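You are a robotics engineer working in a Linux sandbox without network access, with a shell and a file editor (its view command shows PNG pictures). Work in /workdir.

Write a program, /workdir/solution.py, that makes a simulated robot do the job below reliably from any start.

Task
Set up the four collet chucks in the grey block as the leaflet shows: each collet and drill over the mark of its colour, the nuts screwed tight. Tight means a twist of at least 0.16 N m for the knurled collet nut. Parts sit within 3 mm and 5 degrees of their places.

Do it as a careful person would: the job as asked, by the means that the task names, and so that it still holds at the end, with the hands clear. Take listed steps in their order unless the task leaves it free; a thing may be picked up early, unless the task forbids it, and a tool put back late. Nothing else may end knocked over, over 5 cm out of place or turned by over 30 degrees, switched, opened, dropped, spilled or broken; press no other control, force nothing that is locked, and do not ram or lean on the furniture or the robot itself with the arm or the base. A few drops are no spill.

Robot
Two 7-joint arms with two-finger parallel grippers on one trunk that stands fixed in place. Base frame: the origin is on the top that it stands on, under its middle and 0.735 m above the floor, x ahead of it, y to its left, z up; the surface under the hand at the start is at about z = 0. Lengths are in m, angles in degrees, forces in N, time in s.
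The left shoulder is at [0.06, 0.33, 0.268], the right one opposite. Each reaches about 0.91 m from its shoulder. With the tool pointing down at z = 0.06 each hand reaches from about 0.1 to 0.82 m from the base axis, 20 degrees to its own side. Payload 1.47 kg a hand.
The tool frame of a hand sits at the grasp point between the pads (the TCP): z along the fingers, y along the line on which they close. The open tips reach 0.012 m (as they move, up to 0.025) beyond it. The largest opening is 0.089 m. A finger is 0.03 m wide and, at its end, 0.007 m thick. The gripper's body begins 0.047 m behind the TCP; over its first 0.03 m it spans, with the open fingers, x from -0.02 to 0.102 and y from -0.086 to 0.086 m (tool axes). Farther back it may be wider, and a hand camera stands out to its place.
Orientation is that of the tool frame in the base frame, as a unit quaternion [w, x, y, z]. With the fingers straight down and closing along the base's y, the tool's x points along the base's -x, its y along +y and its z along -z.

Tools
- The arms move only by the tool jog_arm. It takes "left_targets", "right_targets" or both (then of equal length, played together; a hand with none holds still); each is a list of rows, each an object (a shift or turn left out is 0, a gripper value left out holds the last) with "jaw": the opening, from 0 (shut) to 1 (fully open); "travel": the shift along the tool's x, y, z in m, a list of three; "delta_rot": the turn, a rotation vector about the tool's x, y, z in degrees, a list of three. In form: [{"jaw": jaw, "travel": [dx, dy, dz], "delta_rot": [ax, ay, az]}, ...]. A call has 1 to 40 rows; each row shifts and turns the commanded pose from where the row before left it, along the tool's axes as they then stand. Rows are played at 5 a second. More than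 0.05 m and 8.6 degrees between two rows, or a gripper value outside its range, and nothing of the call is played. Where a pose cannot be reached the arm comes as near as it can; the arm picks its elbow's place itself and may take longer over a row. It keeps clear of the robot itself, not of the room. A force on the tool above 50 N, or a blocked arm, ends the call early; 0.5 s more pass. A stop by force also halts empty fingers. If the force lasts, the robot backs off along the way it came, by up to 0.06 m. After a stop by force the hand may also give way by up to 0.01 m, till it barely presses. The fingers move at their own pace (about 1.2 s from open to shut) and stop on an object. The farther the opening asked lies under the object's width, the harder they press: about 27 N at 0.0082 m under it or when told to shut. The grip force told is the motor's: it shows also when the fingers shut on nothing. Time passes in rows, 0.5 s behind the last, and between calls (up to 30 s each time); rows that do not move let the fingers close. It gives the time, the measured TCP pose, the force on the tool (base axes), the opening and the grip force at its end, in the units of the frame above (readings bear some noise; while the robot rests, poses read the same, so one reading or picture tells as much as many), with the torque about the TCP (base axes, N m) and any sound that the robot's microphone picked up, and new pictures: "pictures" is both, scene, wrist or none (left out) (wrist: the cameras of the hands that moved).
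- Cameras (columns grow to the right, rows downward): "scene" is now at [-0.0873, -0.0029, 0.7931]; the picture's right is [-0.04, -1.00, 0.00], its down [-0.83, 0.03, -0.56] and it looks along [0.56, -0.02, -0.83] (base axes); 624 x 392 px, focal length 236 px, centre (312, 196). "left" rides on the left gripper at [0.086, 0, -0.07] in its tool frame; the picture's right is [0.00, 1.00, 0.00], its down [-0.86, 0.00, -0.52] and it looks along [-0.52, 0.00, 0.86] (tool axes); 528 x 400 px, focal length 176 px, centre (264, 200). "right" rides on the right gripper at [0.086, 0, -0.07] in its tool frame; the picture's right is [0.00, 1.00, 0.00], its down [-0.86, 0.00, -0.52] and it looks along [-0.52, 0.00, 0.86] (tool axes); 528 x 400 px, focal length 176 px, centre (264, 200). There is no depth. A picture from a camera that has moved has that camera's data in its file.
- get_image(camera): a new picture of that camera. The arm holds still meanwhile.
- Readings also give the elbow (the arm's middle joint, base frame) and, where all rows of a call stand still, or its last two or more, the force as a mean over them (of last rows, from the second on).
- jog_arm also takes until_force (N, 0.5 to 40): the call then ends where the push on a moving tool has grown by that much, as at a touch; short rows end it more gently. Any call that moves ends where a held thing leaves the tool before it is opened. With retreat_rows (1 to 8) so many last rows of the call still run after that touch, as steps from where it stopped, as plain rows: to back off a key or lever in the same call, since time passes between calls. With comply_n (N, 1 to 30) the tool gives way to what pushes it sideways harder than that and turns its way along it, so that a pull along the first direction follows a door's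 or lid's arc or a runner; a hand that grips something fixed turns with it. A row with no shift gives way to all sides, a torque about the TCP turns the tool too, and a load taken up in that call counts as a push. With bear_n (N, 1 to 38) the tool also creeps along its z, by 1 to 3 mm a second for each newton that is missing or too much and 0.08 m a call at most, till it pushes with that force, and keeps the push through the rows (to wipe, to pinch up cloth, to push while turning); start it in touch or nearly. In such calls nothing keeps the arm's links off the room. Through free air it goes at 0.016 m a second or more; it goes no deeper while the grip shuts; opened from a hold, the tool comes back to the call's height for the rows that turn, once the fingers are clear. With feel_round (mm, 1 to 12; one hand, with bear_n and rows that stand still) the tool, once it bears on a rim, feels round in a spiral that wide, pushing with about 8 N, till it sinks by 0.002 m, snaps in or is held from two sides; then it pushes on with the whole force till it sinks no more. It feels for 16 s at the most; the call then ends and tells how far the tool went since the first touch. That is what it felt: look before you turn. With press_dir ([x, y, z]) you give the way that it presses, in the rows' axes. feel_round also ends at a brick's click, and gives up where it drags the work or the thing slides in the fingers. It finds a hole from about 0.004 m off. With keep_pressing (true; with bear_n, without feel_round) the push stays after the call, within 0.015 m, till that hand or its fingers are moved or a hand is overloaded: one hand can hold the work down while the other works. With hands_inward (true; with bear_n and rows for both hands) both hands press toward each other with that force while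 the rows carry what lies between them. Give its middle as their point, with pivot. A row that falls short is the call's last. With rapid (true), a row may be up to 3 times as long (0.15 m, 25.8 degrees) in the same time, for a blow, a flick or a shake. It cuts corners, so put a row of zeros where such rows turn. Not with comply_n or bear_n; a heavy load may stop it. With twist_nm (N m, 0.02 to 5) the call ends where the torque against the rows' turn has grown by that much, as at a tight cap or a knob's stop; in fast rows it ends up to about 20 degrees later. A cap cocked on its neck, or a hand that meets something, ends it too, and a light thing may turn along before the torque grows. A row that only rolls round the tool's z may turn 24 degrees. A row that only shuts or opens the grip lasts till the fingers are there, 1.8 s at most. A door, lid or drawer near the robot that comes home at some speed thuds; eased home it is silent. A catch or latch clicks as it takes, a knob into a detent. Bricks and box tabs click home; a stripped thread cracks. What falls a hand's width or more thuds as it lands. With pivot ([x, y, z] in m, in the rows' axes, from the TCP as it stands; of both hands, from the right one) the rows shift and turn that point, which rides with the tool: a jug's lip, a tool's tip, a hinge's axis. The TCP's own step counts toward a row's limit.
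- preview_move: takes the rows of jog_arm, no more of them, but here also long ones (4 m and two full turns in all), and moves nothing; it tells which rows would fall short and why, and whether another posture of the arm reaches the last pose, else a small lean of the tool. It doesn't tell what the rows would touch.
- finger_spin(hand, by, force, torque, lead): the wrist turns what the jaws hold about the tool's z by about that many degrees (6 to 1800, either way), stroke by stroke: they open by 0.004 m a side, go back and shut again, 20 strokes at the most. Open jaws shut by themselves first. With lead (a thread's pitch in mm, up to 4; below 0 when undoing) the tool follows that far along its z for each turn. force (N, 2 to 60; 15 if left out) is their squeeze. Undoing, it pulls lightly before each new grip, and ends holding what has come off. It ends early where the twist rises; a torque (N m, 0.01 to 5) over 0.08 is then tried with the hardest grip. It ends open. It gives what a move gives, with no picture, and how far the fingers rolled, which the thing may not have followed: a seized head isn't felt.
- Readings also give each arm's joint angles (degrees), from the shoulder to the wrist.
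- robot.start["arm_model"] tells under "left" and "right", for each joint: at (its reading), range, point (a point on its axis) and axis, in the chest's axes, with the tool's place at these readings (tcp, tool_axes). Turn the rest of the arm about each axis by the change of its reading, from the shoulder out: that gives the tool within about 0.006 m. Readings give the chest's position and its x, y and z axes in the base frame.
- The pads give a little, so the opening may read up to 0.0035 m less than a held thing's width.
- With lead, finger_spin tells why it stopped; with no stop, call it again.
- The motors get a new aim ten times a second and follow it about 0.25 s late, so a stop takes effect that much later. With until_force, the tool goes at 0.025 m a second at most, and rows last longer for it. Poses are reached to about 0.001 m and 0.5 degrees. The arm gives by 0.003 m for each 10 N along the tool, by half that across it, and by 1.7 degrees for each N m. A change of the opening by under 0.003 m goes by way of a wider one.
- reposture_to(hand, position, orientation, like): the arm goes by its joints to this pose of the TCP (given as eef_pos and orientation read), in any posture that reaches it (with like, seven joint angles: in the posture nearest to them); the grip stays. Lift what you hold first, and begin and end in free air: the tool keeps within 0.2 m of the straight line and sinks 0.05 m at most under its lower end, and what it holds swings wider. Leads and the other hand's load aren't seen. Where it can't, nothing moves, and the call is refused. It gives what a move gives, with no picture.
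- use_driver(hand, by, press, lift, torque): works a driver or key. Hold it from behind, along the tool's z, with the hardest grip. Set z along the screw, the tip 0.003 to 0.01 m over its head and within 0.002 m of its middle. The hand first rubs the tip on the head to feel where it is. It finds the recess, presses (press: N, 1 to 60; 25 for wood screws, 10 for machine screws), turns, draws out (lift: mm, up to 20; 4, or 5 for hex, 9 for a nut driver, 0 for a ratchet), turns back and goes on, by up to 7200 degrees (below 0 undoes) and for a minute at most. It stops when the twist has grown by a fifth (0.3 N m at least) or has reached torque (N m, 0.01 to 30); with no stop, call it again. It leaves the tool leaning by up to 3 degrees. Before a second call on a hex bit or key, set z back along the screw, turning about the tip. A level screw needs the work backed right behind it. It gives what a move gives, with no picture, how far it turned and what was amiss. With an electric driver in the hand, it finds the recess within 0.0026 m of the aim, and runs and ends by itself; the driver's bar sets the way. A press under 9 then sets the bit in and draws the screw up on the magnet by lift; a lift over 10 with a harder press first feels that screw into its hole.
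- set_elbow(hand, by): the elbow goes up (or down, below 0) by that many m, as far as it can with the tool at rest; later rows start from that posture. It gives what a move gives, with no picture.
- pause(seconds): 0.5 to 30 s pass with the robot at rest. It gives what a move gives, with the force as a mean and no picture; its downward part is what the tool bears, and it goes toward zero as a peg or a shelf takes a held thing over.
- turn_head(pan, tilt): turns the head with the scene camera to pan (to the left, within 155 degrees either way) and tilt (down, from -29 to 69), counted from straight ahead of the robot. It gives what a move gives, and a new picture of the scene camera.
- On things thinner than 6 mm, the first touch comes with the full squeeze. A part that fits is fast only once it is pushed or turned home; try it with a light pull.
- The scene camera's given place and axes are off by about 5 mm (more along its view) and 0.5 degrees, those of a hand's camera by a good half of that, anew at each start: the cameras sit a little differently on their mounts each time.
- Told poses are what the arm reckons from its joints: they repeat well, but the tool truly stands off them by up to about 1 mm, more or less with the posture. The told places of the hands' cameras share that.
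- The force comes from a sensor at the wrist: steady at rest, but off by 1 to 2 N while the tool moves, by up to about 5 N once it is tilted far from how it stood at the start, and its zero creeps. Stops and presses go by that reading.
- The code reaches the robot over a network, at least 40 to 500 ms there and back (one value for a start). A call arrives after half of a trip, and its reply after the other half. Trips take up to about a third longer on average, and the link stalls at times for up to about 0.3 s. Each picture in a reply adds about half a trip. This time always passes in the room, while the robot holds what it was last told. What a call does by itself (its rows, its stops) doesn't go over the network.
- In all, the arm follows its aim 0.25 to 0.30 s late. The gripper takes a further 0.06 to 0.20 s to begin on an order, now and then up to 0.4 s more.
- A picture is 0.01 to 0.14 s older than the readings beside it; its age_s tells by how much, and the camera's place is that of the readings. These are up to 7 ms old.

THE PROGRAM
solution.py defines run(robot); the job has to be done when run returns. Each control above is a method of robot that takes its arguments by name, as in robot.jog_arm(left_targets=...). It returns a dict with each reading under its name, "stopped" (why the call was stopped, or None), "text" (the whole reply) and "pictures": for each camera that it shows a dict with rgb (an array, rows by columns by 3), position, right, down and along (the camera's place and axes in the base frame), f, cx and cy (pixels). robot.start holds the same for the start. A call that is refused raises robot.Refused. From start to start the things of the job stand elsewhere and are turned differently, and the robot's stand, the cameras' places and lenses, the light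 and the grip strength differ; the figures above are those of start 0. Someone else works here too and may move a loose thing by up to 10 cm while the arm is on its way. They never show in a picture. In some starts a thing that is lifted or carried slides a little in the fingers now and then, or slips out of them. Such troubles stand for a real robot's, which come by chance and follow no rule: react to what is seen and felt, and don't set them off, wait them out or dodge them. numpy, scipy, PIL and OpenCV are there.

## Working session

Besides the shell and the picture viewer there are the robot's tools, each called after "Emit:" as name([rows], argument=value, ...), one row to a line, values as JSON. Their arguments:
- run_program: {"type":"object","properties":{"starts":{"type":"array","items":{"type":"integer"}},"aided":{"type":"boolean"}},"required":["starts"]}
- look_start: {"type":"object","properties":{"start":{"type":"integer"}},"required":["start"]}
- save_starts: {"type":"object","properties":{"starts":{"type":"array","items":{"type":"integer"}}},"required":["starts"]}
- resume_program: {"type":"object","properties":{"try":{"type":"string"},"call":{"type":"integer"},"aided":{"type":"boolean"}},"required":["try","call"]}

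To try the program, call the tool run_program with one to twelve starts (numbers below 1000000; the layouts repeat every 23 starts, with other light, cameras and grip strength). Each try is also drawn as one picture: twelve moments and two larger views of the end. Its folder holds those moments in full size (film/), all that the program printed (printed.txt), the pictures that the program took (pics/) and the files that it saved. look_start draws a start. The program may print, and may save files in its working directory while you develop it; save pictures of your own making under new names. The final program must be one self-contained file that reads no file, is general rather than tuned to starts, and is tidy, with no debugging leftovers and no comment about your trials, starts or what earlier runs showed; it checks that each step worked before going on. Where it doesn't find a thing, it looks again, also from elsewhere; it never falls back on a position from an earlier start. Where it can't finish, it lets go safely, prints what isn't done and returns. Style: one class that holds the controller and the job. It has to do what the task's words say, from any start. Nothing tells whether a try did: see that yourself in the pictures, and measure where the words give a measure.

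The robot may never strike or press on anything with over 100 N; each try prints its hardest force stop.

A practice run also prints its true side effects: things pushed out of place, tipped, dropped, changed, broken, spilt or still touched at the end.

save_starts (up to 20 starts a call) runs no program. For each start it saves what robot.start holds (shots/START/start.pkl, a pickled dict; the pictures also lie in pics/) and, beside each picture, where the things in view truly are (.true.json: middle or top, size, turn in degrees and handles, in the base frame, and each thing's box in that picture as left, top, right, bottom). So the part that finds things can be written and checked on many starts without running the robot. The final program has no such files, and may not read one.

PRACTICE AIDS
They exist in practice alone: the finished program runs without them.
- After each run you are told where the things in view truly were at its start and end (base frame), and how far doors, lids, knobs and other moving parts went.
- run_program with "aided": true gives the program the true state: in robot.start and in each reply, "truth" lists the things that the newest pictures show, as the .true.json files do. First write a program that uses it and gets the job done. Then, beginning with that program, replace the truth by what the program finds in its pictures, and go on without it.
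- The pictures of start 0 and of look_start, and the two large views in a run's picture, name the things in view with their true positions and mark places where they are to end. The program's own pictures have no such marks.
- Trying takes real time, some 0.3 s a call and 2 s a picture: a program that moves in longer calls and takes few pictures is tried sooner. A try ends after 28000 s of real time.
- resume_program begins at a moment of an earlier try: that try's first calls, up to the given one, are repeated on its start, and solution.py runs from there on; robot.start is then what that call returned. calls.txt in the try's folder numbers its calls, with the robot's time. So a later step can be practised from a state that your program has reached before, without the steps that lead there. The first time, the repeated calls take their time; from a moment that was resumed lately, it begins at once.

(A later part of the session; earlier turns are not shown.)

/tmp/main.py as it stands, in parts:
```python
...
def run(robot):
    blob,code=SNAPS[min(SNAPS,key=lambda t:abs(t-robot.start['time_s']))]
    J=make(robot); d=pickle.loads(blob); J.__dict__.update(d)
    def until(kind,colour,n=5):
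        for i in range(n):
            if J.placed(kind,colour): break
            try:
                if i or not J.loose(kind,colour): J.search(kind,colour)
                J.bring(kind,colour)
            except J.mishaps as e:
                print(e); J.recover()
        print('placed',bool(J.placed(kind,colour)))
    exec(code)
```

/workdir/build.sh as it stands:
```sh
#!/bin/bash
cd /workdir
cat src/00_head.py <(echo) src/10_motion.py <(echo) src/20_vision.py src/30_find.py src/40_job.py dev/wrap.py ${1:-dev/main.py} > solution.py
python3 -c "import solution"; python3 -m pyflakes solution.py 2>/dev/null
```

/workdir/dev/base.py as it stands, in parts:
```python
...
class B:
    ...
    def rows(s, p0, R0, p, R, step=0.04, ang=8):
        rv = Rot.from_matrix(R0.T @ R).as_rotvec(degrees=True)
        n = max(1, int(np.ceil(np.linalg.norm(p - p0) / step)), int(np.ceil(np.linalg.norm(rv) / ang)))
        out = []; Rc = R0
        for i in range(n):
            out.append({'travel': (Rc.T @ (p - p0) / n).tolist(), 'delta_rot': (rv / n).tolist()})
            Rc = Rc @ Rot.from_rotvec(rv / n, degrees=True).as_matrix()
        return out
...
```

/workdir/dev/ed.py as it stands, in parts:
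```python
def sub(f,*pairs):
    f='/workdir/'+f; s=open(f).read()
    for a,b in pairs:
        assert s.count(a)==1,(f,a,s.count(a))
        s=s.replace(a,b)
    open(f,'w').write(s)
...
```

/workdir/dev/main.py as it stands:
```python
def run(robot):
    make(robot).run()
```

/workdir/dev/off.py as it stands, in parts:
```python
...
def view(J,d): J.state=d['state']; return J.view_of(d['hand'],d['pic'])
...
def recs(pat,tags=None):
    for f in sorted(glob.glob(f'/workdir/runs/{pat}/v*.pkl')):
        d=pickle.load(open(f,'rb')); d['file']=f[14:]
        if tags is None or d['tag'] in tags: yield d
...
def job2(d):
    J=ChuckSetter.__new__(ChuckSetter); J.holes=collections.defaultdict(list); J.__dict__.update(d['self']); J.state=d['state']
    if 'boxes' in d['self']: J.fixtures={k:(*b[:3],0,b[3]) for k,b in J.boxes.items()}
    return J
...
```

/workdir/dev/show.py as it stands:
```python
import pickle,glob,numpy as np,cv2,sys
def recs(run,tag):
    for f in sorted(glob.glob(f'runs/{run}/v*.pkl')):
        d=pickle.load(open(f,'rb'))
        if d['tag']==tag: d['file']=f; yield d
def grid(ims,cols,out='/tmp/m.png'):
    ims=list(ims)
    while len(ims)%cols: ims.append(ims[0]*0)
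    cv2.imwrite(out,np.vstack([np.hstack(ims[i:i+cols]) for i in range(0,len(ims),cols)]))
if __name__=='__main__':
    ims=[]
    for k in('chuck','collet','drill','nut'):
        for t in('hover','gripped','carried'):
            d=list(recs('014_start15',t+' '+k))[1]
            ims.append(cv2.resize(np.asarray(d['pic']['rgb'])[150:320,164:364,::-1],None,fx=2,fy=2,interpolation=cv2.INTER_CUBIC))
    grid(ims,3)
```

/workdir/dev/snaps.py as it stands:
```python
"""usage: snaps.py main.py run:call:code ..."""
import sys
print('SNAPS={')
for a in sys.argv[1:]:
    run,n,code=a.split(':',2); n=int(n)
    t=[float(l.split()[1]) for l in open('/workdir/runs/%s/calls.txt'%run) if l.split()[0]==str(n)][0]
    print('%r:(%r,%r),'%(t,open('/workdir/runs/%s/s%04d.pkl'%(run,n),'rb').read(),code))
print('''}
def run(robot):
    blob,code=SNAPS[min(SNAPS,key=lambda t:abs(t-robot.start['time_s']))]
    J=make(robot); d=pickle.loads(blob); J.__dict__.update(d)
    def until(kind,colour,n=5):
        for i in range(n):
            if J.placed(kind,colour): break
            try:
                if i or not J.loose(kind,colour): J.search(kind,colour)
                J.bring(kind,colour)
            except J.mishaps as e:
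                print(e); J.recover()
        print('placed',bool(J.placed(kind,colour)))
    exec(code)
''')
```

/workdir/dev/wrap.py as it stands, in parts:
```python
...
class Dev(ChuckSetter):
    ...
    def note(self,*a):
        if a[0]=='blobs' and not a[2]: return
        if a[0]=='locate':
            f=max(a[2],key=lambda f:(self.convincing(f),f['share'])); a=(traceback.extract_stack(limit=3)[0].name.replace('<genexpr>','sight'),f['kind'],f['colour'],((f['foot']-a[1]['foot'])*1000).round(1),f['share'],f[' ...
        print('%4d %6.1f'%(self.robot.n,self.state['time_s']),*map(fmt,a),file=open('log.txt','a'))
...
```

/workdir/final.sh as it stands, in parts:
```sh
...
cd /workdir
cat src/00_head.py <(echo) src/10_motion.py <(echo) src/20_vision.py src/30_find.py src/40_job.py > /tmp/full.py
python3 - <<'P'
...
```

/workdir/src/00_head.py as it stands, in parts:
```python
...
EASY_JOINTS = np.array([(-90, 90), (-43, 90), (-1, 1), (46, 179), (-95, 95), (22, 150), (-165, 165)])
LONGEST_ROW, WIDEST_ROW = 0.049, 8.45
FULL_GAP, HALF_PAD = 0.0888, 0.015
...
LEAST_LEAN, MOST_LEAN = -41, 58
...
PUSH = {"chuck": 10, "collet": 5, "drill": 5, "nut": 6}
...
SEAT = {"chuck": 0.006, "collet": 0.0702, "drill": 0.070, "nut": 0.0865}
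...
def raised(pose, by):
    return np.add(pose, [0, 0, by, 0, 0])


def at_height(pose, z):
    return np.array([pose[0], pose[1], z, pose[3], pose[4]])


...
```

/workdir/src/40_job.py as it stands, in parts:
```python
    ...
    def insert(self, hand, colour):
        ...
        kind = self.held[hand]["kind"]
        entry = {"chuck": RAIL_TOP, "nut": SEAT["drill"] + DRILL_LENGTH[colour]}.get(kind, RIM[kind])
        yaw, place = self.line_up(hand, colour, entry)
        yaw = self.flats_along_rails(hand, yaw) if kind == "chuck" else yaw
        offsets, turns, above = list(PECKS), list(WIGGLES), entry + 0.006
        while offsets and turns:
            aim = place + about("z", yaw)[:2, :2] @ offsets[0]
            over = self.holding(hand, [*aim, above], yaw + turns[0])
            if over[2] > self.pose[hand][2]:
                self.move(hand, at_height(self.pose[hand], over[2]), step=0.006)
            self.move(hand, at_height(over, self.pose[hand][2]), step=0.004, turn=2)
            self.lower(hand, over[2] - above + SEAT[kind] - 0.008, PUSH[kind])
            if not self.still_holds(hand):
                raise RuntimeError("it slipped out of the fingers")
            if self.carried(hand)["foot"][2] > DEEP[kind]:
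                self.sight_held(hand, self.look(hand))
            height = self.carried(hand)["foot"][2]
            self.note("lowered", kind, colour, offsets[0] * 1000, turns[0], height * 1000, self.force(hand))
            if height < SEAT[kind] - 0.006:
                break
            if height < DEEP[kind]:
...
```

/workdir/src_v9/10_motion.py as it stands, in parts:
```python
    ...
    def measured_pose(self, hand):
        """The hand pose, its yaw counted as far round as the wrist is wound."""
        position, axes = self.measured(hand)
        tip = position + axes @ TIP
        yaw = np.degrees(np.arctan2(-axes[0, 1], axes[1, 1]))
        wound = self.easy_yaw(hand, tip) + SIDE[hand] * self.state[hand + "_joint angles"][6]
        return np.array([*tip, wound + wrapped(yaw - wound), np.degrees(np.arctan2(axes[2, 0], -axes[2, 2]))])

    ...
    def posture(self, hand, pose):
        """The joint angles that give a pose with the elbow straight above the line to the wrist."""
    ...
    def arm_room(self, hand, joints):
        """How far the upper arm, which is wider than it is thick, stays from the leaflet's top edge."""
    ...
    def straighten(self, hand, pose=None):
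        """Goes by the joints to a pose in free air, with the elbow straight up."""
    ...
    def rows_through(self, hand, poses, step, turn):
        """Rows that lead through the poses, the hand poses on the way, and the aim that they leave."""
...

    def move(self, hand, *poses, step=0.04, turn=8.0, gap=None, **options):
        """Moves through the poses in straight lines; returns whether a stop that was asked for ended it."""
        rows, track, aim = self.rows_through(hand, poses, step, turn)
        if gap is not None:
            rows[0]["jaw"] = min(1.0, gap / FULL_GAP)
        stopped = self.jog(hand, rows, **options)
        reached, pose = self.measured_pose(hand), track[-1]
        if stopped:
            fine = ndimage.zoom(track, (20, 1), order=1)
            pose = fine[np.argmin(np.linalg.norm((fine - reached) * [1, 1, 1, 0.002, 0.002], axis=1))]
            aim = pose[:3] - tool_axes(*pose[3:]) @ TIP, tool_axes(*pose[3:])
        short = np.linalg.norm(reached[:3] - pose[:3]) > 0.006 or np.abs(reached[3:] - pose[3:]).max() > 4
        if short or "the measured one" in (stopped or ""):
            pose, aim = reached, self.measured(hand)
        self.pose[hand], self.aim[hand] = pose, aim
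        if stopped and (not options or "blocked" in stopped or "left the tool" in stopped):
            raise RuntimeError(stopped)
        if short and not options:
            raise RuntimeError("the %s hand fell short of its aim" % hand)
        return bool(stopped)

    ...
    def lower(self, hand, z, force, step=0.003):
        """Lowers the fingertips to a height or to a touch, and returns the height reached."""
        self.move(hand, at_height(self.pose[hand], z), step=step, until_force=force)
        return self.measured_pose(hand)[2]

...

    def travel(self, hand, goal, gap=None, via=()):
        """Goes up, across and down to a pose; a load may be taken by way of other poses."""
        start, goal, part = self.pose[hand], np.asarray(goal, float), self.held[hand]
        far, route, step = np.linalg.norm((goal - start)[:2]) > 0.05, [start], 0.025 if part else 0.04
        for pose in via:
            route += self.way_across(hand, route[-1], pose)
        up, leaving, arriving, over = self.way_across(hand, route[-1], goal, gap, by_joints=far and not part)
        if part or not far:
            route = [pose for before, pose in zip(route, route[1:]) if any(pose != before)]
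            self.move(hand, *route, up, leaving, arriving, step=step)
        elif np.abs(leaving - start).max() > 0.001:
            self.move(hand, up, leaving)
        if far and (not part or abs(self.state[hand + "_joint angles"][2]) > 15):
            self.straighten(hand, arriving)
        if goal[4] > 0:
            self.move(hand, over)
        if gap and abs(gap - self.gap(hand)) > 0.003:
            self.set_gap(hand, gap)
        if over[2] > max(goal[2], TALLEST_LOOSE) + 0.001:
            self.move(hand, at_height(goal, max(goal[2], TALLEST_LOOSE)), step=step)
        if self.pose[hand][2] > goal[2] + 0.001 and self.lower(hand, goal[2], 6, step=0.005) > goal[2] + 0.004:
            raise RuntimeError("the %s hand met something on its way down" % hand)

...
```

View /tmp/m.png

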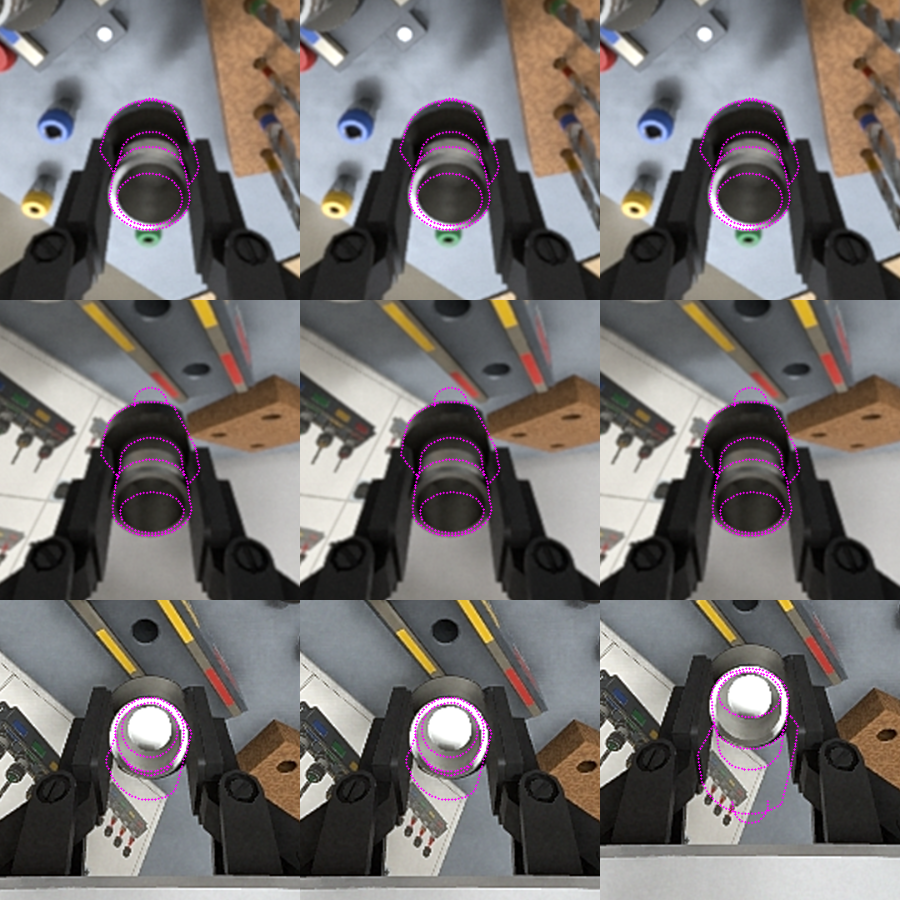

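```bash
cd /workdir && for x in 042_start19:680 049_start18:448 049_start6:402 049_start17:111; do r=${x%:*}; n=${x#*:}; awk -v n=$n '$1<=n && $3=="=="' runs/$r/log.txt | tail -1; done; awk '$1>=660 && $1<=684' runs/042_start19/log.txt | grep -E "picked|lowered|NEAR|put down|TROUBLE" | cut -c1-150
cat >> dev/wrap.py <<'EOF'
def trace(J,chunk=4):
    jog=J.jog
    def j(hand,rows,**o):
        if o or not J.held[hand]: return jog(hand,rows,**o)
        for i in range(0,len(rows),chunk):
            s=jog(hand,rows[i:i+chunk]); q=J.state[hand+'_joint angles']; p=J.measured_pose(hand)
            J.note('  trace',(p*[1000,1000,1000,1,1]).round(),q,'room %.0f'%(J.arm_room(hand,q)*1000),'model',J.posture(hand,p).round()[:2],'%.0f'%(J.arm_room(hand,J.posture(hand,p))*1000))
            if s: return s
    Dev.jog=staticmethod(j)
EOF
```

```text
 656 1503.4 == bring chuck green v162
 437  782.0 == bring nut red v098
 389  677.6 == bring drill yellow v095
  94  139.6 == bring chuck blue v029
 673 1531.6 picked chuck right [565.0, 1.0, 73.0, 297.0, 0.0] slant -37.81 30.7 [37.0, 30.6, -4.7, 90.3, 3.0, 59.2, -85.7]
 678 1542.9 lowered chuck green [0.0, 0.0] 0 12.75 [0.5, 1.8, -1.6]
 680 1544.9    NEAR LEAFLET right 1.16
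 681 1547.8    NEAR LEAFLET right -0.6
 681 1549.7 lowered chuck green [0.0, 0.0] -2 7.38 [2.2, 2.8, -2.1]
 682 1549.7    NEAR LEAFLET right 2.22
 683 1551.2    NEAR LEAFLET right 6.63
```

```bash
cd /workdir && python3 dev/snaps.py "049_start18:437:trace(J); until('nut','red',1)" "049_start6:389:trace(J); until('drill','yellow',1)" "049_start17:94:trace(J); until('chuck','blue',1)" "042_start19:656:J.failed_grasps=[]; trace(J); until('chuck','green',1)" > /tmp/main.py; ./build.sh /tmp/main.py
```

```text
(no output)
```

Emit:
resume_program(try="049_start18", call=437)

```text
start 18: the program ran to its end; ended at 821 s after 21 calls; force stops 0; side effects: none; picture: runs/050_start18/film.png
truly, at the start (base frame, m): collet chuck middle [0.487, -0.284, 0.048], turned -174.0 degrees; six millimetre collet middle [0.563, 0.202, 0.018], turned 65.0 degrees; six millimetre drill middle [0.325, 0.317, 0.05], turned 95.0 degrees; collet chuck middle [0.45, -0.208, 0.048], turned 136.0 degrees; eight millimetre collet middle [0.489, 0.416, 0.018], turned 102.0 degrees; eight millimetre drill middle [0.319, 0.393, 0.053], turned 95.0 degrees; collet chuck middle [0.414, -0.319, 0.048], turned -144.0 degrees; ten millimetre collet middle [0.442, 0.428, 0.018], turned 77.0 degrees; ten millimetre drill middle [0.328, 0.279, 0.056], turned 95.0 degrees; collet chuck middle [0.378, -0.243, 0.048], turned 81.0 degrees; twelve millimetre collet middle [0.437, 0.252, 0.018], turned 92.0 degrees; twelve millimetre drill middle [0.322, 0.355, 0.059], turned 95.0 degrees; knurled collet nut middle [0.555, -0.089, 0.012], turned -27.0 degrees; knurled collet nut middle [0.474, -0.049, 0.012], turned 38.0 degrees; knurled collet nut middle [0.514, 0.027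, 0.012], turned 19.0 degrees; knurled collet nut middle [0.496, 0.144, 0.012], turned 15.0 degrees
truly, at the end (base frame, m): collet chuck middle [0.41, 0.002, 0.049], turned -90.0 degrees; six millimetre collet middle [0.41, -0.072, 0.088], turned 75.0 degrees; six millimetre drill middle [0.41, -0.072, 0.115], turned 143.0 degrees; collet chuck middle [0.41, 0.153, 0.049], turned 90.0 degrees; eight millimetre collet middle [0.41, 0.003, 0.088], turned 107.0 degrees; eight millimetre drill middle [0.41, 0.003, 0.118], turned 143.0 degrees; collet chuck middle [0.41, -0.072, 0.049], turned 90.0 degrees; ten millimetre collet middle [0.41, 0.078, 0.088], turned 85.0 degrees; ten millimetre drill middle [0.41, 0.078, 0.121], turned 105.0 degrees; collet chuck middle [0.41, 0.078, 0.049], turned 91.0 degrees; twelve millimetre collet middle [0.409, 0.153, 0.088], turned 106.0 degrees; twelve millimetre drill middle [0.409, 0.153, 0.124], turned 105.0 degrees; knurled collet nut middle [0.546, -0.109, 0.021], turned 15.0 degrees; knurled collet nut middle [0.41, 0.002, 0.098], turned 28.0 degrees; knurled collet nut middle [0.41, 0.078, 0.098], turned -45.0 degrees; knurled collet nut middle [0.41, 0.153, 0.098], turned 24.0 degrees
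placed False
```

Emit:
resume_program(try="049_start6", call=389)

```text
start 6: the program ran to its end; ended at 724 s after 27 calls; force stops 0; side effects: none; picture: runs/051_start6/film.png
truly, at the start (base frame, m): collet chuck middle [0.402, -0.358, 0.048], turned 128.0 degrees; six millimetre collet middle [0.569, 0.262, 0.018], turned 114.0 degrees; collet chuck middle [0.446, -0.287, 0.048], turned 78.0 degrees; eight millimetre collet middle [0.488, 0.389, 0.018], turned 107.0 degrees; eight millimetre drill middle [0.297, 0.427, 0.053], turned 78.0 degrees; collet chuck middle [0.334, -0.316, 0.048], turned 158.0 degrees; ten millimetre collet middle [0.419, 0.44, 0.018], turned 119.0 degrees; ten millimetre drill middle [0.274, 0.315, 0.056], turned 78.0 degrees; collet chuck middle [0.378, -0.245, 0.048], turned 23.0 degrees; twelve millimetre collet middle [0.468, 0.336, 0.018], turned 108.0 degrees; twelve millimetre drill middle [0.29, 0.389, 0.059], turned 78.0 degrees; knurled collet nut middle [0.526, -0.114, 0.012], turned 18.0 degrees; knurled collet nut middle [0.505, -0.033, 0.012], turned 14.0 degrees; knurled collet nut middle [0.549, 0.092, 0.012], turned 10.0 degrees; knurled collet nut middle [0.427, 0.243, 0.012], turned -8.0 degrees; chuck board middle [0.39, -0.301, 0.017], turned 58.0 degrees
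truly, at the end (base frame, m): collet chuck middle [0.41, -0.072, 0.049], turned 90.0 degrees; six millimetre collet middle [0.409, -0.073, 0.088], turned 123.0 degrees; six millimetre drill middle [0.409, -0.073, 0.115], turned 108.0 degrees; collet chuck middle [0.41, 0.077, 0.049], turned 89.0 degrees; eight millimetre collet middle [0.411, 0.003, 0.088], turned 119.0 degrees; eight millimetre drill middle [0.411, 0.003, 0.118], turned -50.0 degrees; collet chuck middle [0.41, 0.003, 0.049], turned 90.0 degrees; ten millimetre collet middle [0.409, 0.077, 0.088], turned 117.0 degrees; ten millimetre drill middle [0.274, 0.315, 0.056], turned 78.0 degrees; collet chuck middle [0.41, 0.153, 0.049], turned 90.0 degrees; twelve millimetre collet middle [0.41, 0.153, 0.088], turned -75.0 degrees; twelve millimetre drill middle [0.29, 0.39, 0.059], turned 78.0 degrees; knurled collet nut middle [0.526, -0.114, 0.012], turned 18.0 degrees; knurled collet nut middle [0.505, -0.033, 0.012], turned 14.0 degrees; knurled collet nut middle [0.549, 0.092, 0.012], turned 10.0 degrees; knurled collet nut middle [0.427, 0.243, 0.012], turned -8.0 degrees
placed True
```

Emit:
resume_program(try="049_start17", call=94)

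```text
start 17: the program ran to its end; ended at 184 s after 28 calls; force stops 0; side effects: none; picture: runs/052_start17/film.png
truly, at the start (base frame, m): collet chuck middle [0.486, -0.302, 0.048], turned -173.0 degrees; six millimetre collet middle [0.467, 0.169, 0.018], turned 76.0 degrees; six millimetre drill middle [0.345, 0.278, 0.05], turned 68.0 degrees; collet chuck middle [0.447, -0.228, 0.048], turned 137.0 degrees; eight millimetre collet middle [0.559, 0.277, 0.018], turned 71.0 degrees; eight millimetre drill middle [0.373, 0.349, 0.053], turned 68.0 degrees; collet chuck middle [0.415, -0.339, 0.048], turned -143.0 degrees; ten millimetre collet middle [0.509, 0.373, 0.018], turned 130.0 degrees; ten millimetre drill middle [0.331, 0.243, 0.056], turned 68.0 degrees; collet chuck middle [0.376, -0.264, 0.048], turned 82.0 degrees; twelve millimetre collet middle [0.482, 0.232, 0.018], turned 93.0 degrees; twelve millimetre drill middle [0.359, 0.314, 0.059], turned 68.0 degrees; knurled collet nut middle [0.535, -0.112, 0.012], turned 9.0 degrees; knurled collet nut middle [0.528, -0.035, 0.012], turned 25.0 degrees; knurled collet nut middle [0.469, 0.108, 0.012], turned 3.0 degrees; knurled collet nut middle [0.547, 0.167, 0.012], turned 14.0 degrees
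truly, at the end (base frame, m): collet chuck middle [0.486, -0.302, 0.048], turned -173.0 degrees; six millimetre collet middle [0.467, 0.169, 0.018], turned 76.0 degrees; six millimetre drill middle [0.345, 0.278, 0.05], turned 68.0 degrees; collet chuck middle [0.41, 0.152, 0.049], turned 90.0 degrees; eight millimetre collet middle [0.559, 0.277, 0.018], turned 71.0 degrees; eight millimetre drill middle [0.373, 0.349, 0.053], turned 68.0 degrees; collet chuck middle [0.415, -0.339, 0.048], turned -143.0 degrees; ten millimetre collet middle [0.509, 0.373, 0.018], turned 130.0 degrees; ten millimetre drill middle [0.331, 0.243, 0.056], turned 68.0 degrees; collet chuck middle [0.376, -0.264, 0.048], turned 82.0 degrees; twelve millimetre collet middle [0.482, 0.232, 0.018], turned 93.0 degrees; twelve millimetre drill middle [0.359, 0.314, 0.059], turned 68.0 degrees; knurled collet nut middle [0.535, -0.112, 0.012], turned 9.0 degrees; knurled collet nut middle [0.531, -0.036, 0.012], turned 25.0 degrees; knurled collet nut middle [0.469, 0.108, 0.012], turned 3.0 degrees; knurled collet nut middle [0.547, 0.167, 0.012], turned 14.0 degrees
placed True
```

Emit:
resume_program(try="042_start19", call=656)

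```text
start 19: the program ran to its end; ended at 1549 s after 27 calls; force stops 0; side effects: none; picture: runs/053_start19/film.png
truly, at the start (base frame, m): collet chuck middle [0.524, -0.27, 0.048], turned 164.0 degrees; six millimetre collet middle [0.548, 0.27, 0.018], turned 82.0 degrees; six millimetre drill middle [0.347, 0.3, 0.05], turned 79.0 degrees; collet chuck middle [0.518, -0.186, 0.048], turned 114.0 degrees; eight millimetre collet middle [0.429, 0.413, 0.018], turned 91.0 degrees; eight millimetre drill middle [0.361, 0.375, 0.053], turned 79.0 degrees; collet chuck middle [0.444, -0.275, 0.048], turned -166.0 degrees; ten millimetre collet middle [0.57, 0.332, 0.018], turned 86.0 degrees; ten millimetre drill middle [0.34, 0.263, 0.056], turned 79.0 degrees; collet chuck middle [0.438, -0.192, 0.048], turned 59.0 degrees; twelve millimetre collet middle [0.442, 0.341, 0.018], turned 104.0 degrees; twelve millimetre drill middle [0.354, 0.337, 0.059], turned 79.0 degrees; knurled collet nut middle [0.49, -0.083, 0.012], turned -11.0 degrees; knurled collet nut middle [0.491, 0.019, 0.012], turned -1.0 degrees; knurled collet nut middle [0.5, 0.09, 0.012], turned -4.0 degrees; knurled collet nut middle [0.482, 0.207, 0.012], turned 29.0 degrees
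truly, at the end (base frame, m): collet chuck middle [0.41, 0.003, 0.049], turned 90.0 degrees; six millimetre collet middle [0.41, -0.072, 0.088], turned 91.0 degrees; six millimetre drill middle [0.41, -0.071, 0.115], turned -65.0 degrees; collet chuck middle [0.41, 0.153, 0.049], turned 90.0 degrees; eight millimetre collet middle [0.41, 0.003, 0.088], turned 105.0 degrees; eight millimetre drill middle [0.41, 0.003, 0.118], turned 139.0 degrees; collet chuck middle [0.41, -0.072, 0.049], turned -90.0 degrees; ten millimetre collet middle [0.57, 0.332, 0.018], turned 86.0 degrees; ten millimetre drill middle [0.339, 0.262, 0.056], turned 80.0 degrees; collet chuck middle [0.569, 0.009, 0.043], turned -161.0 degrees; twelve millimetre collet middle [0.41, 0.153, 0.088], turned 113.0 degrees; twelve millimetre drill middle [0.409, 0.153, 0.124], turned 89.0 degrees; knurled collet nut middle [0.513, -0.068, 0.012], turned -4.0 degrees; knurled collet nut middle [0.41, -0.072, 0.098], turned 19.0 degrees; knurled collet nut middle [0.41, 0.003, 0.098], turned -14.0 degrees; knurled collet nut middle [0.41, 0.153, 0.098], turned 44.0 degrees
there is no room to set it in
placed False
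```

```bash
cd /workdir && for r in $(ls runs | tail -4); do echo $r; grep -E "trace|leant|picked|put down|NEAR" runs/$r/log.txt | sed -e 's/\.0\b//g' -e 's/, /,/g' | cut -c13-140 | awk '{ if ($1=="trace" && $5>45) next; print }'; done
```

```text
050_start18
  trace [501,-93,53,105,-36] [12.9,21.1,1.4,121,48.8,50.2,53] room 39 model [14,21] 39
picked nut right [501,-93,13,105,-36] slant 144.05 42.2 [12.9,21.1,1.4,121,48.8,50.2,53]
put down [546,-110,19,284,54]
  trace [503,-93,100,113,-35] [13,18.6,0.7,115.3,40.2,59.6,55.9] room 40 model [14,18] 40
  trace [512,-96,100,144,-28] [15,27.7,2.1,98.1,22.1,73.1,43.1] room 36 model [17,28] 36
trace [519,-99,100,175,-22] [18.2,31.6,4.7,89.9,7.6,78.2,24.7] room 34 model [22,32] 36
  trace [527,-103,99,206,-16] [19.5,29.3,7.9,93.2,-3.9,73.5,2.2] room 36 model [26,29] 40
  trace [534,-106,100,238,-9] [16.8,23.7,12,102.5,-10.4,62.7,-24] room 39 model [27,23] 45
  trace [542,-109,100,268,-3] [10.3,19.9,16.9,109.7,-10.4,53.1,-55.9] room 38 model [26,19] 46
  trace [546,-111,99,284,0] [6.2,19.9,19.7,110.5,-8.4,51.2,-74.2] room 36 model [24,19] 46
  trace [545,-110,100,285,31] [-14.1,22.8,29.2,113,25.9,50.5,-108.7] room 28 model [12,20] 39
  trace [546,-110,101,284,54] [-26,33.5,33.8,108.9,41.3,60.7,-126.5] room 24 model [3,29] 30
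   > jog_arm the right upper arm leant on something,up to 8 N
   > jog_arm the right upper arm leant on something,up to 7 N
  trace [545,-111,20,285,54] [-23.7,43.8,31.7,107.7,39.8,53.9,-131.7] room 23 model [3,39] 24
   > jog_arm the right upper arm leant on something,up to 7 N
051_start6
trace [517,279,52,272,51] [15.9,32.9,14,108.2,-49.7,80.4,149.4] room 38 model [28,32] 44
cked drill left [517,278,12,272,51] slant -38.7 7.9 [15.9,32.9,14,108.2,-49.7,80.4,149.4]
  trace [517,278,53,272,22] [-0.8,17.6,17.5,122.6,-33.5,53,131.4] room 40 model [16,17] 50
  trace [515,255,52,265,-4] [-16,12.7,24.1,130.2,-2.5,37.7,94.9] room 35 model [8,12] 47
  trace [505,155,52,239,-17] [-20.2,21.8,36.2,121.7,5.9,45.4,69.4] room 31 model [14,18] 48
  trace [495,55,51,213,-32] [-10.8,41.8,39,97,1.5,66.6,56.8] room 24 model [21,35] 39
   > jog_arm the left upper arm leant on something,up to 7 N
  trace [489,6,96,200,-39] [-2.3,51.7,41.5,75.4,-0.9,86.7,54] room 15 model [24,44] 28
  trace [489,5,184,200,-39] [-1.6,46.9,42.8,68.3,2.1,97,56.9] room 19 model [24,40] 34
trace [442,6,207,200,-39] [-7.6,36.8,47,82.5,6.2,92.7,57.4] room 27 model [26,29] 46
  trace [418,6,207,200,-39] [-9.9,32.2,48.3,89.5,8.7,89.8,56.6] room 30 model [27,24] 50
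052_start17
  trace [536,-21,97,357,3] [29.1,26.9,3.7,98.5,0,57.2,-144.9] room 43 model [32,27] 44
  trace [536,-21,137,357,3] [28.8,24.1,4.2,95.8,0,62.7,-144.7] room 45 model [32,24] 47
picked chuck right [535,-21,107,358,0] slant -37.29 32 [29.5,21.4,4,98.5,-1.7,60.2,-143.2]
053_start19
picked chuck right [565,1,73,297,0] slant -6.98 30.7 [37.2,30.4,-5,90.7,3.2,58.8,-86]
put down [570,10,71,214,-7]
```

```bash
cd /workdir && python3 -c "
exec(open('dev/off.py').read())
import collections
A=collections.defaultdict(list)
for d in recs('040_start102[4-9]',('line_up','come_round','tighten')):
    J=job2(d); h=d['hand']; q=d['state'][h+'_joint angles']
    A[d['tag']].append((abs(q[2]),J.arm_room(h,q)*1000))
for k,a in A.items():
    a=np.array(a); print(k,len(a),np.percentile(a[:,0],[50,75,90,100]),np.percentile(a[:,1],[0,10,50]),np.percentile(a[:,1]-40*np.sin(np.radians(a[:,0])),[0,5,50]))
"
cat > /tmp/code.py <<'EOF'
def show(t):
    q=J.state['right_joint angles']; print(t,(J.measured_pose('right')*[1000,1000,1000,1,1]).round(1),q,J.state['right_elbow'],round(J.state['time_s'],1),J.state['stopped'])
for p in ([.5,-.2,.25,105,-20],[.54,-.15,.25,284,0],[.54,-.15,.25,284,50],[.54,-.15,.25,284,0],[.54,-.1,.25,350,0],[.54,-.1,.25,133,-30]):
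    J.move('right',p); show('moved')
    J.state=J.robot.set_elbow(hand='right',by=0.1); show('  elbow')
J.move('right',raised(J.pose['right'],0.01)); show('moved')
EOF
python3 dev/snaps.py "049_start17:94:$(cat /tmp/code.py)" > /tmp/main.py; sed -i 's/    exec(code)/    exec(code,dict(globals(),J=J,until=until))/' /tmp/main.py dev/snaps.py; ./build.sh /tmp/main.py
```

```text
come_round 199 [ 0.8   1.8   4.02 18.1 ] [25.11 33.81 83.14] [23.92 30.68 80.99]
line_up 96 [ 9.15 12.7  14.9  27.6 ] [35.44 45.98 95.18] [30.25 34.94 92.5 ]
tighten 24 [ 5.4   8.43 13.21 14.5 ] [31.98 34.48 87.77] [22.16 26.22 82.37]
```

Emit:
resume_program(try="049_start17", call=94)

```text
start 17: the program ran to its end; ended at 167 s after 13 calls; force stops 0; side effects: none; picture: runs/054_start17/film.png
truly, at the start (base frame, m): collet chuck middle [0.486, -0.302, 0.048], turned -173.0 degrees; six millimetre collet middle [0.467, 0.169, 0.018], turned 76.0 degrees; six millimetre drill middle [0.345, 0.278, 0.05], turned 68.0 degrees; collet chuck middle [0.447, -0.228, 0.048], turned 137.0 degrees; eight millimetre collet middle [0.559, 0.277, 0.018], turned 71.0 degrees; eight millimetre drill middle [0.373, 0.349, 0.053], turned 68.0 degrees; collet chuck middle [0.415, -0.339, 0.048], turned -143.0 degrees; ten millimetre collet middle [0.509, 0.373, 0.018], turned 130.0 degrees; ten millimetre drill middle [0.331, 0.243, 0.056], turned 68.0 degrees; collet chuck middle [0.376, -0.264, 0.048], turned 82.0 degrees; twelve millimetre collet middle [0.482, 0.232, 0.018], turned 93.0 degrees; twelve millimetre drill middle [0.359, 0.314, 0.059], turned 68.0 degrees; knurled collet nut middle [0.535, -0.112, 0.012], turned 9.0 degrees; knurled collet nut middle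 [0.528, -0.035, 0.012], turned 25.0 degrees; knurled collet nut middle [0.469, 0.108, 0.012], turned 3.0 degrees; knurled collet nut middle [0.547, 0.167, 0.012], turned 14.0 degrees
truly, at the end (base frame, m): collet chuck middle [0.486, -0.302, 0.048], turned -173.0 degrees; six millimetre collet middle [0.467, 0.169, 0.018], turned 76.0 degrees; six millimetre drill middle [0.345, 0.278, 0.05], turned 68.0 degrees; collet chuck middle [0.518, -0.02, 0.038], turned 87.0 degrees; eight millimetre collet middle [0.559, 0.277, 0.018], turned 71.0 degrees; eight millimetre drill middle [0.373, 0.349, 0.053], turned 68.0 degrees; collet chuck middle [0.415, -0.339, 0.048], turned -143.0 degrees; ten millimetre collet middle [0.509, 0.373, 0.018], turned 130.0 degrees; ten millimetre drill middle [0.331, 0.243, 0.056], turned 68.0 degrees; collet chuck middle [0.376, -0.264, 0.048], turned 82.0 degrees; twelve millimetre collet middle [0.482, 0.232, 0.018], turned 93.0 degrees; twelve millimetre drill middle [0.359, 0.314, 0.059], turned 68.0 degrees; knurled collet nut middle [0.535, -0.112, 0.012], turned 9.0 degrees; knurled collet nut middle [0.531, -0.036, 0.012], turned 25.0 degrees; knurled collet nut middle [0.469, 0.108, 0.012], turned 3.0 degrees; knurled collet nut middle [0.547, 0.167, 0.012], turned 14.0 degrees
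moved [ 499.7 -199.9  250.2  104.9  -20. ] [1.7, -2.0, 4.2, 113.0, 20.8, 73.3, 74.2] [0.1021, -0.325, 0.5629] 142.5 None
  elbow [ 499.8 -200.   250.2  105.1  -19.9] [1.7, -2.0, 4.2, 113.0, 20.8, 73.3, 74.0] [0.1021, -0.325, 0.5629] 143.5 None
moved [ 539.8 -150.2  250.3  283.8   -0. ] [3.3, 6.9, 18.4, 101.3, -2.4, 71.9, -81.5] [0.1439, -0.3089, 0.553] 148.8 None
  elbow [ 5.403e+02 -1.494e+02  2.503e+02  2.839e+02 -1.000e-01] [3.4, 7.0, 18.4, 101.2, -2.4, 71.9, -81.5] [0.1439, -0.3079, 0.553] 149.7 None
moved [ 540.2 -149.8  250.5  284.2   49.9] [-13.6, 13.9, 13.5, 103.5, 45.3, 81.9, -119.2] [0.18, -0.346, 0.54] 151.8 None
  elbow [ 540.  -149.8  250.2  284.2   50. ] [-13.6, 13.9, 13.5, 103.6, 45.3, 81.8, -119.1] [0.18, -0.346, 0.54] 152.7 None
moved [ 539.9 -149.6  249.8  283.8    0. ] [3.6, 7.1, 18.1, 101.2, -2.3, 72.1, -81.5] [0.144, -0.3079, 0.5529] 154.8 None
  elbow [ 539.8 -149.6  249.8  283.8    0. ] [3.6, 7.1, 18.1, 101.2, -2.3, 72.1, -81.6] [0.144, -0.3079, 0.5529] 155.7 None
moved [ 5.405e+02 -9.970e+01  2.500e+02  3.499e+02 -1.000e-01] [3.6, 11.7, 24.6, 96.0, -5.1, 73.4, -140.7] [0.1639, -0.302, 0.5449] 158.2 None
  elbow [ 5.399e+02 -9.970e+01  2.498e+02  3.500e+02 -1.000e-01] [3.6, 11.6, 24.6, 96.2, -5.1, 73.3, -140.8] [0.164, -0.3021, 0.5459] 159.2 None
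moved [539.3 -99.9 249.4 132.9 -29.8] [12.1, 22.9, 1.1, 81.8, 25.1, 91.1, 57.1] [0.2192, -0.2949, 0.517] 165.4 None
  elbow [ 539.7 -100.1  249.8  133.1  -29.7] [12.0, 23.0, 1.1, 81.6, 25.0, 91.2, 57.0] [0.2192, -0.2949, 0.517] 166.4 None
moved [ 539.5 -100.3  260.3  133.1  -29.7] [11.9, 22.8, 1.1, 80.2, 25.0, 92.6, 57.7] [0.2182, -0.2948, 0.5179] 167.2 None
```

```bash
cd /workdir && python3 - <<'EOF'
exec(open('dev/ed.py').read())
sub('src/10_motion.py',
('''    def travel(self, hand, goal, gap=None, via=()):
''','''    def sweep(self, hand, poses, step):
        """Moves through free air. The upper arm rolls as the wrist swings, so near the leaflet it goes in stages."""
        _, track, _ = self.rows_through(hand, poses, step, USUAL_TURN)
        near = min(self.arm_room(hand, self.posture(hand, pose)) for pose in track) < 0.05
        swung = np.cumsum(np.hypot(*np.diff(track[:, 3:], axis=0).T))
        for stage in np.split(track[1:], np.flatnonzero(np.diff(near * swung // 45)) + 1):
            self.move(hand, *stage, step=step)
            if abs(self.state[hand + "_joint angles"][2]) > (10 if near else 15):
                with contextlib.suppress(self.robot.Refused):
                    self.straighten(hand)

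    def travel(self, hand, goal, gap=None, via=()):
'''),
('''            self.move(hand, *route, up, leaving, arriving, step=step)
        elif np.abs(leaving - start).max() > 0.001:
            self.move(hand, up, leaving)
        if far and (not part or abs(self.state[hand + "_joint angles"][2]) > 15):
            self.straighten(hand, arriving)
        if goal[4] > 0:
            self.move(hand, over)
''','''            self.sweep(hand, [*route, up, leaving, arriving], step)
        else:
            if np.abs(leaving - start).max() > 0.001:
                self.move(hand, up, leaving)
            self.straighten(hand, arriving)
        if goal[4] > 0:
            self.sweep(hand, [over], step)
'''),
('''step=0.04, turn=8.0, gap=None''','''step=0.04, turn=USUAL_TURN, gap=None'''))
sub('src/00_head.py',('''LONGEST_ROW, WIDEST_ROW = 0.049, 8.45''','''LONGEST_ROW, WIDEST_ROW, USUAL_TURN = 0.049, 8.45, 8.0'''))
sub('src/40_job.py',
('''            if over[2] > self.pose[hand][2]:
                self.move(hand, at_height(self.pose[hand], over[2]), step=0.006)
            self.move(hand, at_height(over, self.pose[hand][2]), step=0.004, turn=2)
            self.lower(hand, over[2] - above + SEAT[kind] - 0.008, PUSH[kind])
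''','''            seated = raised(over, SEAT[kind] - above)
            if self.arm_room(hand, self.posture(hand, seated)) < 0.004 or not LEAST_LEAN - 8 < over[4] < MOST_LEAN:
                break
            if over[2] > self.pose[hand][2]:
                self.move(hand, at_height(self.pose[hand], over[2]), step=0.006)
            self.move(hand, at_height(over, self.pose[hand][2]), step=0.004, turn=2)
            self.lower(hand, seated[2] - 0.008, PUSH[kind])
'''))
EOF
cat > /tmp/t.py <<'EOF'
exec(open('dev/off.py').read())
import time
ims=[]
for pat in ('042_*','047_*','049_*','03[1-9]_*'):
  for f in sorted(glob.glob(f'/workdir/runs/{pat}/log.txt')):
    run=f.split('/')[-2]
    L=open(f).read().split('\n')
    if not any('DROP chuck' in l or 'picked chuck' in l and 'slant -0' not in l and 'slant 0' not in l for l in L): continue
    for d in recs(run,('pick',)):
        try: J=job2(d); v=view(J,d)
        except Exception as e: continue
        h=d['hand']; J.note=lambda *a:None
        pickle.dump(d,open('/tmp/droop_%s_%s.pkl'%(run,d['file'][-7:-4]),'wb'))
print(len(glob.glob('/tmp/droop_*')))
EOF
python3 /tmp/t.py
```

```text
34
```

```bash
cd /workdir && ls && ls runs | tail -20 && wc -l src/*.py && cat final.sh build.sh
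```

```text
build.sh
dev
final.sh
good_030.py
good_043.py
lay.py
pics
runs
shots
solution.py
src
src_v1
src_v2
src_v3
src_v4
src_v5
src_v6
src_v7
src_v8
src_v9
start0
047_start14
047_start2
047_start3
047_start5
047_start7
047_start9
048_start3
049_start16
049_start17
049_start18
049_start20
049_start22
049_start4
049_start6
049_start8
050_start18
051_start6
052_start17
053_start19
054_start17
  292 src/00_head.py
  285 src/10_motion.py
  246 src/20_vision.py
  424 src/30_find.py
  537 src/40_job.py
 1784 total
#!/bin/bash
cd /workdir
cat src/00_head.py <(echo) src/10_motion.py <(echo) src/20_vision.py src/30_find.py src/40_job.py > /tmp/full.py
python3 - <<'P'
import re
s=open('/tmp/full.py').read()
s=s.replace('    def note(self, *things):\n        pass\n\n','')
s=re.sub(r'^ *self\.note\(.*\n','',s,flags=re.M)
s=s.rstrip('\n')+'\n\n\ndef run(robot):\n    ChuckSetter(robot).run()\n'
open('/workdir/solution.py','w').write(s)
P
python3 -c "import solution"; grep -n "note" solution.py; wc -l solution.py
#!/bin/bash
cd /workdir
cat src/00_head.py <(echo) src/10_motion.py <(echo) src/20_vision.py src/30_find.py src/40_job.py dev/wrap.py ${1:-dev/main.py} > solution.py
python3 -c "import solution"; python3 -m pyflakes solution.py 2>/dev/null
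```

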